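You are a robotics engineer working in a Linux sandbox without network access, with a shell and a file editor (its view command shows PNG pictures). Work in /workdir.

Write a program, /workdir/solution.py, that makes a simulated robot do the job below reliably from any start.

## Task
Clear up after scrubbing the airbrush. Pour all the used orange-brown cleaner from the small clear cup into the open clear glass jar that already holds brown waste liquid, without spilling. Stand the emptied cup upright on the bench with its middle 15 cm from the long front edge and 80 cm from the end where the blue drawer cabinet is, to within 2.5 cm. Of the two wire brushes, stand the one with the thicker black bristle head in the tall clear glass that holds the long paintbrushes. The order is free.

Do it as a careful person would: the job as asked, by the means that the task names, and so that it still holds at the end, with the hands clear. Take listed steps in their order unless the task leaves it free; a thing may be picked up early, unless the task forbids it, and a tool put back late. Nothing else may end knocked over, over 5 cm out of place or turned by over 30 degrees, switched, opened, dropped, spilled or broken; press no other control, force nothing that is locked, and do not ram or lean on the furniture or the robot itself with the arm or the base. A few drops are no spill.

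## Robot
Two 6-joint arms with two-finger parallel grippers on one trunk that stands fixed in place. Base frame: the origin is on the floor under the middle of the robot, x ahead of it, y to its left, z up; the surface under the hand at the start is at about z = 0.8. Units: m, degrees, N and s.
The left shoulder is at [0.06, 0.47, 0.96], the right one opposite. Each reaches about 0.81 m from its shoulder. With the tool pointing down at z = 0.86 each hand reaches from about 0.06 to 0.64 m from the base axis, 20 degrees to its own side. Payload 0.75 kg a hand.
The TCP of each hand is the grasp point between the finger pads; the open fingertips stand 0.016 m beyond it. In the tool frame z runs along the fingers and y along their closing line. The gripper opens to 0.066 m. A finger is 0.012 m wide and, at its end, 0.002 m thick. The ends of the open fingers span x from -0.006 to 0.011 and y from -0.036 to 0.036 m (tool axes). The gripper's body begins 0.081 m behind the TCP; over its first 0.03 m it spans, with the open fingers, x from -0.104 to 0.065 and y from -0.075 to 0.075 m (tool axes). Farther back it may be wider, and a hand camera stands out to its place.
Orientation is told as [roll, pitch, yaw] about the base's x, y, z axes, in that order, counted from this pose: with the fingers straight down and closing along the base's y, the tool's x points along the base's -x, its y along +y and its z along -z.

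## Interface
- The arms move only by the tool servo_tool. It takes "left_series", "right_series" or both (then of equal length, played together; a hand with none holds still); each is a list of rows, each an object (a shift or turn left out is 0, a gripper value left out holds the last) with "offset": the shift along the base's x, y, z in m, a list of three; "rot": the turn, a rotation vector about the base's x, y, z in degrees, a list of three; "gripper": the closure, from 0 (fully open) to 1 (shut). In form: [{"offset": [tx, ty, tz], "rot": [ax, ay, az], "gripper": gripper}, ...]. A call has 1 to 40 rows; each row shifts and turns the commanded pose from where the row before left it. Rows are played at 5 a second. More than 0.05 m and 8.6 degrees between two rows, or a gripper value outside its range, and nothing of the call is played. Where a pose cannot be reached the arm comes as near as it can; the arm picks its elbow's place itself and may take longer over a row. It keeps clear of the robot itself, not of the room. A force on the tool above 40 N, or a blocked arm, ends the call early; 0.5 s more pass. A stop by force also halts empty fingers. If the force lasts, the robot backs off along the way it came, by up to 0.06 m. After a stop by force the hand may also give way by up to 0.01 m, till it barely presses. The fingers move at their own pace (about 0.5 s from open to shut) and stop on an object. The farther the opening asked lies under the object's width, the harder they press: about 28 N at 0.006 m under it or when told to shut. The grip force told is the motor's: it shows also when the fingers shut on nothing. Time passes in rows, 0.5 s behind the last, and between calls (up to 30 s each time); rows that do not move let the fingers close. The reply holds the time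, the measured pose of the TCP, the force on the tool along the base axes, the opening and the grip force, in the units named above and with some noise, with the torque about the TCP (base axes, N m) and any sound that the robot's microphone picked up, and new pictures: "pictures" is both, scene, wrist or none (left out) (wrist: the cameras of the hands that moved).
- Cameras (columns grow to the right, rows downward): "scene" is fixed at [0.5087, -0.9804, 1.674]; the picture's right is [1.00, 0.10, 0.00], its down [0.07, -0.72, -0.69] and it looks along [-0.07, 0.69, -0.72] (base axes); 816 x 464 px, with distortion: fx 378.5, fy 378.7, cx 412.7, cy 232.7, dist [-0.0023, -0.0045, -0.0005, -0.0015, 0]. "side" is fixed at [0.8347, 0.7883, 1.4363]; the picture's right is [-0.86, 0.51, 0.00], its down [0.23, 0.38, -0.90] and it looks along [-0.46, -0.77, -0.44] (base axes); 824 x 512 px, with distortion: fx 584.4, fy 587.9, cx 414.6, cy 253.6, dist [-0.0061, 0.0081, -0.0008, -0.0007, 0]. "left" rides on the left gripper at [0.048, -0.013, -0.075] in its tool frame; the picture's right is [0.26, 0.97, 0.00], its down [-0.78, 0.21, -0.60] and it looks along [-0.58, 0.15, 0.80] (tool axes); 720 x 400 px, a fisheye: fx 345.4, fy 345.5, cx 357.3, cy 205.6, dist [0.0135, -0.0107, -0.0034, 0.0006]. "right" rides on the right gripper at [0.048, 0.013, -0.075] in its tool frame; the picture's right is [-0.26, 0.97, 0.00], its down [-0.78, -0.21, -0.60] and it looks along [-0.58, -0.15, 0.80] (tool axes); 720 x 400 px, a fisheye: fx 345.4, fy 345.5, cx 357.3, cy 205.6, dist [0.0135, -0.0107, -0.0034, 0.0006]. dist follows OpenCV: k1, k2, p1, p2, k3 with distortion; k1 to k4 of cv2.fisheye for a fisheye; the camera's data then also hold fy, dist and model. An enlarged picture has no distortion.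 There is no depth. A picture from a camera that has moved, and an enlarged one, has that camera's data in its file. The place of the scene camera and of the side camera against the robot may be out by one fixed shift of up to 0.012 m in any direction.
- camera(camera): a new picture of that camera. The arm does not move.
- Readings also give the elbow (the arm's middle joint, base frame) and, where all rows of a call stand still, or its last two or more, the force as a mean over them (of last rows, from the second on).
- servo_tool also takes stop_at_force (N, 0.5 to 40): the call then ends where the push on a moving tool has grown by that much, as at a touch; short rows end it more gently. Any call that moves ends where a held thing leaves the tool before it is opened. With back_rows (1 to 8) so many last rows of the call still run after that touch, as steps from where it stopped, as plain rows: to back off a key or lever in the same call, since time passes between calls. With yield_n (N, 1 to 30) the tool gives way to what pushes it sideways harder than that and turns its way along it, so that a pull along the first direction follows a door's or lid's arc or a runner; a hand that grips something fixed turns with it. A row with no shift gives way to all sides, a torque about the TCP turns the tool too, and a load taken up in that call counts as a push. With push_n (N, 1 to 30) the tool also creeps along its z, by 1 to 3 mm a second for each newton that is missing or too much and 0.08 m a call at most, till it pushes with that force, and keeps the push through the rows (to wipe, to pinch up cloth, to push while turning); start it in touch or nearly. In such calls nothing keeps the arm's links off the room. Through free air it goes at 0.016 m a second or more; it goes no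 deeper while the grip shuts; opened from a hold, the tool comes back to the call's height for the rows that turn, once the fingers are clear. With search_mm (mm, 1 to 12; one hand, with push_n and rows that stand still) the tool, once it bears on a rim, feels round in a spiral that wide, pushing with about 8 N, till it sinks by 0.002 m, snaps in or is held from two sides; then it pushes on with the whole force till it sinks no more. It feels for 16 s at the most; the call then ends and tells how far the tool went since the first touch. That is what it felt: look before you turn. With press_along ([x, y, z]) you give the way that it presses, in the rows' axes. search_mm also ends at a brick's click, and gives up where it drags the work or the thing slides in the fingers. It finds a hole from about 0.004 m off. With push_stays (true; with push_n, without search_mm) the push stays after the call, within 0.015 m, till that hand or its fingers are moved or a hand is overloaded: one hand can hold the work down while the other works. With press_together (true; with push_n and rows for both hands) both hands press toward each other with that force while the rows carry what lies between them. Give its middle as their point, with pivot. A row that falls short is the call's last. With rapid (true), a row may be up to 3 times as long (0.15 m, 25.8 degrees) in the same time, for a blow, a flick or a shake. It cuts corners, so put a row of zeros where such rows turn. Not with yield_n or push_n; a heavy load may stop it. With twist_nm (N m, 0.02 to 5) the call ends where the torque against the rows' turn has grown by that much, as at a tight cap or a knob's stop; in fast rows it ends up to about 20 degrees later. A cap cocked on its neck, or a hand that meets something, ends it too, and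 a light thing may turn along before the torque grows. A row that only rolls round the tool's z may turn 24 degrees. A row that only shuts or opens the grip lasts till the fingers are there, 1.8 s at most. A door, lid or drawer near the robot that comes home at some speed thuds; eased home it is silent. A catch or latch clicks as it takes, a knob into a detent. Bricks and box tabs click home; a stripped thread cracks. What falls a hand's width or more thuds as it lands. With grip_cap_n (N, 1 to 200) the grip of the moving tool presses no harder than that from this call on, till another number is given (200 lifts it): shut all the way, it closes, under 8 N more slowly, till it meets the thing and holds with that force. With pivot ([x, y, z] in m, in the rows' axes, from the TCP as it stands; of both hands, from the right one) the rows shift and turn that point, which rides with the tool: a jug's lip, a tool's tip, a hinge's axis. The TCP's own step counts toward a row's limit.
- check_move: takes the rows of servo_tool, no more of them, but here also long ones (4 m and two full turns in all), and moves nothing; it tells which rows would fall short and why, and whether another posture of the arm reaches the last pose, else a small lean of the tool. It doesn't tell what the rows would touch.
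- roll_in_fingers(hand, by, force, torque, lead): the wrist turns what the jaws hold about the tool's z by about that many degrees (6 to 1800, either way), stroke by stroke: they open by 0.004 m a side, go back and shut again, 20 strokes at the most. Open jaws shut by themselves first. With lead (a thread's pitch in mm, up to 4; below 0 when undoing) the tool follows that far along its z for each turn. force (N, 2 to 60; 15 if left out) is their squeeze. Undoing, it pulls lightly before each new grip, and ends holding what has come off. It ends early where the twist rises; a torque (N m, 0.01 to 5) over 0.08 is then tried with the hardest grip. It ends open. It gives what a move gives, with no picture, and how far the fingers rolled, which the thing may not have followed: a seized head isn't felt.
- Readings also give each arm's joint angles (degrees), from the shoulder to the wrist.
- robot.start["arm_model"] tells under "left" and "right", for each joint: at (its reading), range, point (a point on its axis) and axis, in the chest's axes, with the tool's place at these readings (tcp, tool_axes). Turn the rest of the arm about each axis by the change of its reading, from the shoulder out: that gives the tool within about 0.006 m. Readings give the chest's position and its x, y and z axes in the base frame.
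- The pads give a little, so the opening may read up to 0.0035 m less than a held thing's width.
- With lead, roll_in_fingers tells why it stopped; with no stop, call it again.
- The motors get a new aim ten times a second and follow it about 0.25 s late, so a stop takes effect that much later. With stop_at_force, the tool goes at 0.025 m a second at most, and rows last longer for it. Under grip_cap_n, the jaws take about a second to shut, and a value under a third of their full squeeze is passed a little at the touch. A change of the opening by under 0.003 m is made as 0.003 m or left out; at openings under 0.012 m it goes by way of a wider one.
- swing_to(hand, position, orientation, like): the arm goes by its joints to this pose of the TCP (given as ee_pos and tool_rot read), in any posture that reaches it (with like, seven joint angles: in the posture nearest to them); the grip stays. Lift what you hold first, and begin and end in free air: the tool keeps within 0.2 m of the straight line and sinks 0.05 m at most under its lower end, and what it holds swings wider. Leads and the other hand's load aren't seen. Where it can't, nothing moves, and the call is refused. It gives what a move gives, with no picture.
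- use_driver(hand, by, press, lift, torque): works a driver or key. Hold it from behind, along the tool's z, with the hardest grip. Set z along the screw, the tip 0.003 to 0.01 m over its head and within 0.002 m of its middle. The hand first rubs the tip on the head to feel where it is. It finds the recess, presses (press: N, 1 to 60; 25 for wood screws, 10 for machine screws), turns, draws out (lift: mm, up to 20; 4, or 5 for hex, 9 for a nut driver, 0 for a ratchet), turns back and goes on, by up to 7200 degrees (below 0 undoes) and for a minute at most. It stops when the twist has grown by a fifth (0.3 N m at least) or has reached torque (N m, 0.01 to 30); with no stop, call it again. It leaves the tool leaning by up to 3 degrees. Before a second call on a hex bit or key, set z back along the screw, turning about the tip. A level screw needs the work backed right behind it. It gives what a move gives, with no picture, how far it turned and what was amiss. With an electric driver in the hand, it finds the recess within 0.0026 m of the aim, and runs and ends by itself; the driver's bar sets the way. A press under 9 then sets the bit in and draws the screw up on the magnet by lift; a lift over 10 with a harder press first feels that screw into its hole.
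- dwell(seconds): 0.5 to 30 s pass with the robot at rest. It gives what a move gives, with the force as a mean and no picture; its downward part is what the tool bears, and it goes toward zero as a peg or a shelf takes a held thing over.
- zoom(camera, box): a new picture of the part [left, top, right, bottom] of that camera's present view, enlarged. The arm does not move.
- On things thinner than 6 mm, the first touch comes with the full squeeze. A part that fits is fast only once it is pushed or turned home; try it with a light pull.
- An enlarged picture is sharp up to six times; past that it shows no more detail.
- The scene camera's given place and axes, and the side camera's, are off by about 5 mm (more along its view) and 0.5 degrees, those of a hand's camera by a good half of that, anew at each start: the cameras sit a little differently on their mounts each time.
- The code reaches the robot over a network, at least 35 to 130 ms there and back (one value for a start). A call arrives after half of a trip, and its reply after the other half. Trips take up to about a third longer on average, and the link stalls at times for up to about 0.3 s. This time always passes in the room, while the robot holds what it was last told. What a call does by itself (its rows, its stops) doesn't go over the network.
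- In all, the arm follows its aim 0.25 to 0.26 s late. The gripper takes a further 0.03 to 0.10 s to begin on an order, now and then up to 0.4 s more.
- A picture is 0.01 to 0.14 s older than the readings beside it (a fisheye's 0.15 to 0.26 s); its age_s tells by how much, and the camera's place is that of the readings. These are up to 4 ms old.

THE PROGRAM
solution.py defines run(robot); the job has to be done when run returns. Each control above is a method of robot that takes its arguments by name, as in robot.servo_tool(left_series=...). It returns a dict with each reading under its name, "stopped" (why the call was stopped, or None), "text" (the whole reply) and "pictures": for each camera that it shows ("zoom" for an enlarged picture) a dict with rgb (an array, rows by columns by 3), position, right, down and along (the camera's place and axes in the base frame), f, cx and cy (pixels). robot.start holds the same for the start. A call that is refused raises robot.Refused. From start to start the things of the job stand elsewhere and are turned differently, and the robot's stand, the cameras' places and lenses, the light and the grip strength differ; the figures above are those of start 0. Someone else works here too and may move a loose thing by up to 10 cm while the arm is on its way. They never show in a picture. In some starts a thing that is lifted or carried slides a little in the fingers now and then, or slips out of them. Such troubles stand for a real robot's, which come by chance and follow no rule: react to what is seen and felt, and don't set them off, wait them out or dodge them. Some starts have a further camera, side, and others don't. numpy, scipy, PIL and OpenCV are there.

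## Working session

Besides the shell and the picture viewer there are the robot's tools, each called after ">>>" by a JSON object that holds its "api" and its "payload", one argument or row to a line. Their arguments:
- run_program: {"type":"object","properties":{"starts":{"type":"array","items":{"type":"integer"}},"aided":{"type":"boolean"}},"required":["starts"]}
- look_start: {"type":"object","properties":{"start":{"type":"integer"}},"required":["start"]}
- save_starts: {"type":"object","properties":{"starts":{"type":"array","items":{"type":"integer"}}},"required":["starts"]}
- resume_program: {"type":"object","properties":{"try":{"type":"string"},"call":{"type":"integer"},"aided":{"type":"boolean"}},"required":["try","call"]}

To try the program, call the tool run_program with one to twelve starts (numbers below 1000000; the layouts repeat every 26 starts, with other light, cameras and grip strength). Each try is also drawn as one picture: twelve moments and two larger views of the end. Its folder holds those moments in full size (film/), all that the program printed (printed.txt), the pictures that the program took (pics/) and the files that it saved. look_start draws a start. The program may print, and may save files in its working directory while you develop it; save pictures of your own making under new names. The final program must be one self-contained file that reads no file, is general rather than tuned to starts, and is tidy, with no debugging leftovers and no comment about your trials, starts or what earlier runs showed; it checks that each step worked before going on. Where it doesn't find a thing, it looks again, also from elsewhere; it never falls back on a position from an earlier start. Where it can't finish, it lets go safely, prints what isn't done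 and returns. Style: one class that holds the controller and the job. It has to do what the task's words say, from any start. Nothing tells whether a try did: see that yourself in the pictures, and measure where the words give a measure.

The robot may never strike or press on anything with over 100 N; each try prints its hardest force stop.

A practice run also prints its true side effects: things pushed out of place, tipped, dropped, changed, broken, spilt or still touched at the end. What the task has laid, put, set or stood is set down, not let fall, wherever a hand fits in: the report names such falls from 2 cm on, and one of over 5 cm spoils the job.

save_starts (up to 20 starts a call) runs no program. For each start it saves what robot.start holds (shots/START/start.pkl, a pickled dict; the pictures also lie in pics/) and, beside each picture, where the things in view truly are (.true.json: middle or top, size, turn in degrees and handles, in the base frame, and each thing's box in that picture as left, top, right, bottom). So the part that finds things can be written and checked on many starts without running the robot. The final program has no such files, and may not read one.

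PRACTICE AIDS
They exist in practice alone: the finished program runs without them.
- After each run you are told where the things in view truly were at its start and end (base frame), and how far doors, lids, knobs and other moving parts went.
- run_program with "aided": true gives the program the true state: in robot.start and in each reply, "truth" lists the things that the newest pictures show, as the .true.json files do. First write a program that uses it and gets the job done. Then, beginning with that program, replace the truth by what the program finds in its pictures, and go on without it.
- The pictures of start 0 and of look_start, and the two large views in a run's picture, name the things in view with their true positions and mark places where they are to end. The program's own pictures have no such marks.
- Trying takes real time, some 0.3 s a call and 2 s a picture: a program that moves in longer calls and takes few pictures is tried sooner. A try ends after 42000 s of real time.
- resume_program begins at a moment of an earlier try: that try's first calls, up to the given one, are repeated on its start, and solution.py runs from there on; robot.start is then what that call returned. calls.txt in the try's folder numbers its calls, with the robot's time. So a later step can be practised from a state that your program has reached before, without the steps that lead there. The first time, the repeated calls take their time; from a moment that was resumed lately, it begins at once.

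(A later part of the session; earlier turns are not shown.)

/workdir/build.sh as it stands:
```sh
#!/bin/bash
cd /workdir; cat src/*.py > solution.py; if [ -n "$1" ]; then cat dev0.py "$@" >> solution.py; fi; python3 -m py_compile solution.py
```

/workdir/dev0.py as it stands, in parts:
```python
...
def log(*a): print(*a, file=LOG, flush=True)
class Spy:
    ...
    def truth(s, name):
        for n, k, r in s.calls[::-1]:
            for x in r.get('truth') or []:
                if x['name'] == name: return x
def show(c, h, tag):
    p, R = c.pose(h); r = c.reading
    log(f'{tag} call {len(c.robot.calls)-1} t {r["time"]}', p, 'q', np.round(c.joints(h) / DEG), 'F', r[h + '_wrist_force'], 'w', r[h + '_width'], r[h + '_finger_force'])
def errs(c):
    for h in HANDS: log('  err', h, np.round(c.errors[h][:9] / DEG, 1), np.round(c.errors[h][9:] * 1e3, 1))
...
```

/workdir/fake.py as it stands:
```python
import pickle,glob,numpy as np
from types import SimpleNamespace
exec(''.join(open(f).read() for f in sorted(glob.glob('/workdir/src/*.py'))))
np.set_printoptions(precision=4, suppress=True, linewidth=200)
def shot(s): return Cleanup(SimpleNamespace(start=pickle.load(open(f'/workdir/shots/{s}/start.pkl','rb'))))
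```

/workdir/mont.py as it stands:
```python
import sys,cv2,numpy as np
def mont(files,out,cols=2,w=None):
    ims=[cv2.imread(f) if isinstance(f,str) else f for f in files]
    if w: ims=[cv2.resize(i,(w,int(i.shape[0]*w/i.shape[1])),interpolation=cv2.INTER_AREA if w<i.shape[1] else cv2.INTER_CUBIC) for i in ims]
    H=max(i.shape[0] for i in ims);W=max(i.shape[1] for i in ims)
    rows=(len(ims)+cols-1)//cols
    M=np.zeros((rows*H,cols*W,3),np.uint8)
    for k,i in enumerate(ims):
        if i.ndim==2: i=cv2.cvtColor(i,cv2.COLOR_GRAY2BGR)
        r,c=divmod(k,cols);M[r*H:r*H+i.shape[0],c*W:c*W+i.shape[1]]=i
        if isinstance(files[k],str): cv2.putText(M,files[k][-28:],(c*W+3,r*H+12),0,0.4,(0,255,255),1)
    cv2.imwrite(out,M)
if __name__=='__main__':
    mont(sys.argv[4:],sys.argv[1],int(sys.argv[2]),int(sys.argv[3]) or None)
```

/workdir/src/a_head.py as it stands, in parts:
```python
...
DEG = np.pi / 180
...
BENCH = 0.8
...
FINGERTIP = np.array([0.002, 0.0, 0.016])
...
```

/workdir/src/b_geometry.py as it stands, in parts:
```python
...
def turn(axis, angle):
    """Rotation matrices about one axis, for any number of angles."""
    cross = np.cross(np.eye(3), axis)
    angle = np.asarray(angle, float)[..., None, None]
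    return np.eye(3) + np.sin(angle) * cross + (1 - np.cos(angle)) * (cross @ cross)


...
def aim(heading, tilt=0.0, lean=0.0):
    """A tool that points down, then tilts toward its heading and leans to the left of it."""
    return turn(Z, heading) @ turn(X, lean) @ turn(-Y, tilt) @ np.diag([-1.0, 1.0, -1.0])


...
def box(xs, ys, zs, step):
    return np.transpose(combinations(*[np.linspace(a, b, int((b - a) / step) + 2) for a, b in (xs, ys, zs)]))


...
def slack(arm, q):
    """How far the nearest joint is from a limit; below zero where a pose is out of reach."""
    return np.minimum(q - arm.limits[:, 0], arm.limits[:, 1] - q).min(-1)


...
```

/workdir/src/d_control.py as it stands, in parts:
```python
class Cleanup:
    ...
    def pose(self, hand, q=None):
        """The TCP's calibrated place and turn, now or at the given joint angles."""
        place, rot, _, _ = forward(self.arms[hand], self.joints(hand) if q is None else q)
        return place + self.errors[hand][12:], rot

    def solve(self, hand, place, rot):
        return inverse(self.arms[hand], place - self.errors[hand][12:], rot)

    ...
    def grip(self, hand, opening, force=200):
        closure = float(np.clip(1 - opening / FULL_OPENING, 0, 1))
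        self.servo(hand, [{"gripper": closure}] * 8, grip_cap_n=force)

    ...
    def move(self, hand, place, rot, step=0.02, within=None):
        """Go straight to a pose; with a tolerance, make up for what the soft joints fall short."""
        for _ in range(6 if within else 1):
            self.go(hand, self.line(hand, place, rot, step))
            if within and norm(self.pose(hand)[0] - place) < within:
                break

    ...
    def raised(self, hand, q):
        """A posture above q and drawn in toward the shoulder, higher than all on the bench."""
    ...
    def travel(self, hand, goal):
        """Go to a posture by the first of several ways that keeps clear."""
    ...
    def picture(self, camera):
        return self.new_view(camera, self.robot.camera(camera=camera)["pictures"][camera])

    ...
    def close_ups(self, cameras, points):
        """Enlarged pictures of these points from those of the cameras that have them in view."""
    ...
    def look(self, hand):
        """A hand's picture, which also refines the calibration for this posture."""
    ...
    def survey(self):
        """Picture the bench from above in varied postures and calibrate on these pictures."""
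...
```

View /workdir/v/a.png

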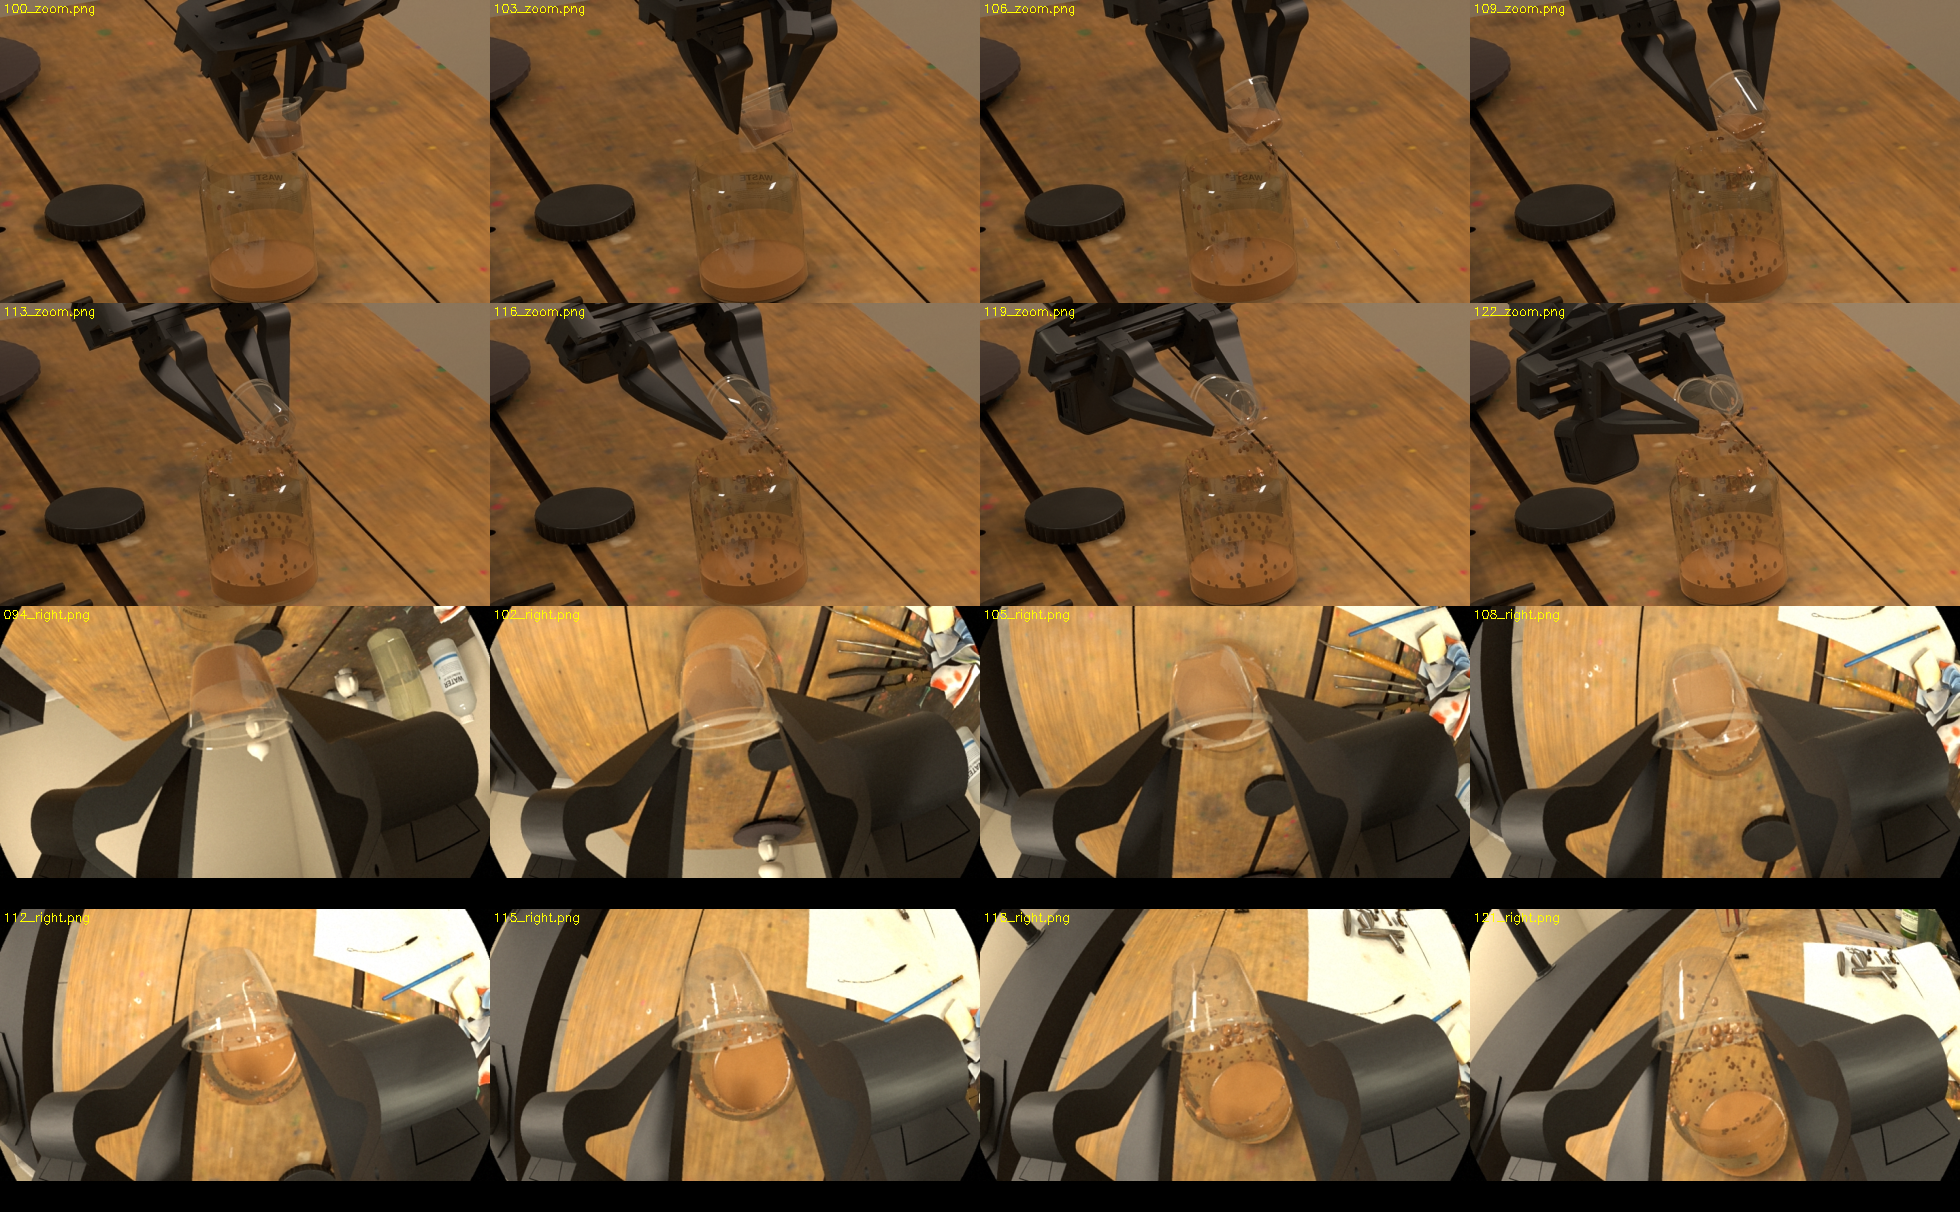

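```bash
cd /workdir && cat > exp5.py <<'EOF'
def trial(c, spy):
    c.survey(); errs(c); h = 'right'; arm = c.arms[h]
    for k, n in (('cup', 'small plastic cup'), ('jar', 'waste jar'), ('glass', 'tall glass')): c.places[k] = np.r_[spy.truth(n)['centre'][:2], BENCH]
    cube = lambda p, s: p + box((-s, s), (-s, s), (-s, s), 1); psi = np.arange(-180, 180, 10)[:, None] * DEG
    head = np.array(spy.truth('big cleaning brush')['centre']) + .042 * X; head[2] = BENCH
    R = aim(np.pi, 0, 0); P = head + .001 * Z - R @ FINGERTIP
    c.travel(h, c.solve(h, P + .07 * Z, R)); c.look(h); errs(c); c.close_ups([h, 'scene', 'side'], cube(head - .04 * X, .05)); c.grip(h, .02); c.move(h, P + .012 * Z, R, .01, .002); c.close_ups([h], cube(head - .04 * X, .05))
    for d in (6, 3, 1, 0, -1, -2, -3):
        c.move(h, P + d * .001 * Z, R, .002); show(c, h, f'down {d}')
    log(P)
    c.grip(h, 0, 10); show(c, h, 'grip'); c.close_ups([h, 'side'], cube(head, .03)); c.move(h, P + .08 * Z, R); show(c, h, 'lift'); c.picture(h); c.close_ups([h, 'side'], cube(head + .08 * Z - .04 * X, .05)); log(spy.truth('big cleaning brush'))
    arm.load = FINGERTIP + np.linspace(0, -.09, 6)[:, None] * X
    g = c.places['glass']; side = (spy.truth('tall glass')['yaw'] + 75) * DEG; T = g - .008 * turn(Z, side)[:, 0] + .165 * Z
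    Rt = aim(psi[:, 0], 80 * DEG); Q = c.solve(h, T - Rt @ FINGERTIP, Rt); Q2 = c.solve(h, T + .11 * Z - Rt @ FINGERTIP, Rt)
    sc = np.minimum(np.minimum(slack(arm, Q), slack(arm, Q2)), .1) + .02 * (Rt[..., 2] @ turn(Z, side)[:, 0]); k = np.argmax(sc); log(sc, k)
    c.move(h, P + .15 * Z - .05 * Y, R); c.travel(h, c.raised(h, Q2[k])); c.travel(h, c.solve(h, T + .2 * Z - .03 * Y - Rt[k] @ FINGERTIP, Rt[k])); c.move(h, *c.pose(h, Q2[k]), .01, .002); c.close_ups(['side'], cube(T, .1)); log(spy.truth('big cleaning brush'))
    c.move(h, *c.pose(h, Q[k]), .006, .002); c.close_ups(['side'], cube(T, .1)); log(spy.truth('big cleaning brush'))
    c.grip(h, .02); c.close_ups(['side', 'scene'], cube(T - .07 * Z, .1)); log(spy.truth('big cleaning brush')); c.move(h, *c.pose(h, Q2[k]))
EOF
./build.sh exp5.py; python3 -c "
from fake import *
print(aim(np.pi)[:,0], aim(0.,80*DEG)[:,0])
c=shot(0);h='right';R=aim(np.pi);P=np.array([.454,-.05,.801])-R@FINGERTIP
for d in (0,.07,.08): print(slack(c.arms[h],c.solve(h,P+d*Z,R))/DEG)
psi = np.arange(-180, 180, 10)* DEG;Rt=aim(psi,80*DEG);T=np.array([.40,.07,.965])
print(np.minimum(slack(c.arms[h],c.solve(h,T-Rt@FINGERTIP,Rt)),slack(c.arms[h],c.solve(h,T+.11*Z-Rt@FINGERTIP,Rt)))/DEG)
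"
```

```text
[ 1. -0.  0.] [-0.1736  0.     -0.9848]
10.314449463561777
7.801667340138676
5.968893441669854
[-19.7637 -22.2308 -29.8665 -37.3977 -44.8542 -52.2615 -56.3835 -49.008  -41.5814 -34.0951 -26.5212 -19.7637 -19.7637 -19.7637 -19.7637 -19.7637 -19.7637 -19.7637  14.8061  22.3171  28.0212  25.7892
  13.443    2.3204  -3.9754   6.8966  18.8673  30.5939  25.6648  19.2547   5.1035 -19.7637 -19.7637 -19.7637 -19.7637 -19.7637]
```

```bash
cd /workdir && sed -i 's/aim(psi\[:, 0\], 80 \* DEG)/aim(psi[:, 0], -80 * DEG)/' exp5.py && ./build.sh exp5.py
```

```text
(no output)
```

>>> {"api": "run_program", "payload": {
  "starts": [0],
  "aided": true
}}

```text
start 0: the program ran to its end; ended at 142 s after 91 calls; force stops 0; side effects: none; picture: runs/007_start0/film.png
truly, at the start (base frame, m): small plastic cup middle [0.667, -0.152, 0.816], turned -90.0 degrees; waste jar middle [0.506, -0.338, 0.847], turned -18.0 degrees; front bench strip top [0.38, -0.15, 0.8], turned -90.0 degrees; big cleaning brush middle [0.412, -0.05, 0.804], turned -90.0 degrees; tall glass middle [0.408, 0.073, 0.875], turned -41.0 degrees; art brush middle [0.427, 0.065, 0.926], turned -23.0 degrees; art brush middle [0.429, 0.076, 0.926], turned 9.0 degrees; art brush middle [0.407, 0.093, 0.924], turned 54.0 degrees; art brush middle [0.42, 0.091, 0.926], turned 57.0 degrees; whole airbrush middle [0.665, 0.45, 0.877], turned -90.0 degrees; air hose middle [0.645, 0.447, 0.813]; airbrush stand middle [0.675, 0.46, 0.846], turned -90.0 degrees
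truly, at the end (base frame, m): small plastic cup middle [0.667, -0.152, 0.816], turned -90.0 degrees; waste jar middle [0.506, -0.338, 0.847], turned -18.0 degrees; front bench strip top [0.38, -0.15, 0.8], turned -90.0 degrees; big cleaning brush middle [0.404, 0.073, 0.856], turned -61.0 degrees; tall glass middle [0.408, 0.073, 0.875], turned -41.0 degrees; art brush middle [0.427, 0.065, 0.926], turned -23.0 degrees; art brush middle [0.42, 0.091, 0.926], turned 57.0 degrees; art brush middle [0.429, 0.076, 0.926], turned 9.0 degrees; art brush middle [0.407, 0.093, 0.924], turned 54.0 degrees; airbrush handle middle [0.607, -0.076, 0.806], turned -6.0 degrees; air valve middle [0.636, -0.031, 0.806], turned 51.0 degrees; spring guide middle [0.656, -0.048, 0.805], turned 9.0 degrees; chuck nut middle [0.664, -0.025, 0.804], turned 179.0 degrees; needle case middle [0.684, 0.044, 0.808], turned 69.0 degrees; airbrush body middle [0.656, -0.097, 0.808], turned 101.0 degrees; needle guide middle [0.679, -0.039, 0.803], turned -174.0 degrees
truly, parts that move: pliers handle turns from 0 (shut) to 28 (open) degrees: -0 at the start, -0 to -0 on the way, -0 at the end; turntable plate turns from 0 (shut) to 360 (open) degrees: 0 at the start, 0 to 0 on the way, 0 at the end; regulator knob turns from 0 (shut) to 280 (open) degrees: 0 at the start, 0 to 0 on the way, 0 at the end; spray trigger slides from 0 (shut) to 3 (open) mm: -0 at the start, -0 to -0 on the way, -0 at the end; compressor power key slides from 0 (shut) to 2 (open) mm: -0 at the start, -0 to -0 on the way, -0 at the end
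```

```bash
cd /workdir/runs/007_start0 && cut -c1-220 log.txt; ls pics | grep zoom.png | tr '\n' ' '; cd pics; python3 /workdir/mont.py /workdir/v/a.png 4 490 *zoom.png
```

```text
  err right [ 0.9  0.3  0.1 -2.6  0.8 -0.9  0.1 -0.4 -0.1] [-0.2  1.5 -0.8 -0.1  0.2 -0.1]
  err left [-0.9 -0.1  0.1  2.8  0.7 -1.7 -0.2 -0.1  0.1] [-0.4 -2.9  1.6  0.  -0.  -0.1]
  err right [ 0.8  0.4  0.1 -2.6  0.8 -1.   0.1 -0.4 -0.1] [ 0.1  1.7 -1.1 -0.1  0.3 -0.3]
  err left [-0.9 -0.1  0.1  2.8  0.7 -1.7 -0.2 -0.1  0.1] [-0.4 -2.9  1.4  0.  -0.1 -0.1]
down 6 call 60 t 101.1 [ 0.4519 -0.0483  0.8259] q [  47.   55.   47.    0.   78. -133.] F [-3.8, -4.0, 1.5] w 0.0196 0.1
down 3 call 61 t 102.6 [ 0.4514 -0.0502  0.8228] q [  47.   55.   47.    0.   78. -133.] F [-19.6, -19.2, 0.4] w 0.0196 0.0
down 1 call 62 t 104.0 [ 0.4529 -0.0485  0.8203] q [  47.   55.   46.    0.   78. -133.] F [-4.5, -4.3, 4.2] w 0.0196 0.1
down 0 call 63 t 105.3 [ 0.4497 -0.0512  0.8145] q [  47.   55.   48.    0.   77. -133.] F [-15.7, -17.4, 2.0] w 0.0197 0.2
down -1 call 64 t 106.5 [ 0.4508 -0.0502  0.8144] q [  47.   56.   46.    0.   78. -133.] F [-1.4, -0.3, 3.8] w 0.0196 0.1
down -2 call 65 t 107.5 [ 0.4522 -0.0491  0.8147] q [  47.   56.   46.   -0.   78. -133.] F [18.3, 20.9, 0.4] w 0.0194 0.1
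down -3 call 66 t 108.4 [ 0.4519 -0.0494  0.8148] q [  47.   56.   47.   -0.   77. -133.] F [4.1, 4.4, -2.6] w 0.0196 0.0
[ 0.452 -0.05   0.817]
grip call 67 t 111.2 [ 0.4519 -0.0494  0.8151] q [  47.   56.   47.    0.   78. -133.] F [4.6, 6.6, -0.1] w 0.0076 21.3
lift call 70 t 113.2 [ 0.4526 -0.05    0.891 ] q [  47.   54.   35.    0.   91. -133.] F [-2.9, -2.9, -7.1] w 0.0076 21.2
{'name': 'big cleaning brush', 'centre': [0.411, -0.05, 0.881], 'size': [0.009, 0.008, 0.098], 'yaw': -89.0, 'tilt': 89, 'foot_top_z': [0.877, 0.886]}
[ 0.1163  0.118   0.1191  0.1196  0.1196  0.0667 -0.019   0.1159  0.1137  0.111   0.108   0.1048  0.1014 -0.347  -0.3504 -0.3536 -0.3565 -0.3591 -0.3613 -0.4093 -0.5436 -0.6754 -0.8054 -0.934
 -0.9996 -0.8688 -0.737  -0.6037 -0.4686 -0.3497 -0.3463 -0.3429 -0.3395 -0.3363 -0.3334 -0.3308] 3
{'name': 'big cleaning brush', 'centre': [0.395, 0.064, 1.032], 'size': [0.009, 0.008, 0.098], 'yaw': -94.0, 'tilt': 170, 'foot_top_z': [0.983, 1.081]}
{'name': 'big cleaning brush', 'centre': [0.396, 0.063, 0.921], 'size': [0.009, 0.008, 0.098], 'yaw': -94.0, 'tilt': 170, 'foot_top_z': [0.872, 0.97]}
{'name': 'big cleaning brush', 'centre': [0.404, 0.073, 0.856], 'size': [0.009, 0.008, 0.098], 'yaw': -61.0, 'tilt': 147, 'foot_top_z': [0.812, 0.9]}
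real 137.42466235160828 cpu 17.977987553
063_zoom.png 064_zoom.png 065_zoom.png 073_zoom.png 084_zoom.png 085_zoom.png 089_zoom.png 090_zoom.png 101_zoom.png 107_zoom.png 109_zoom.png 110_zoom.png 
```

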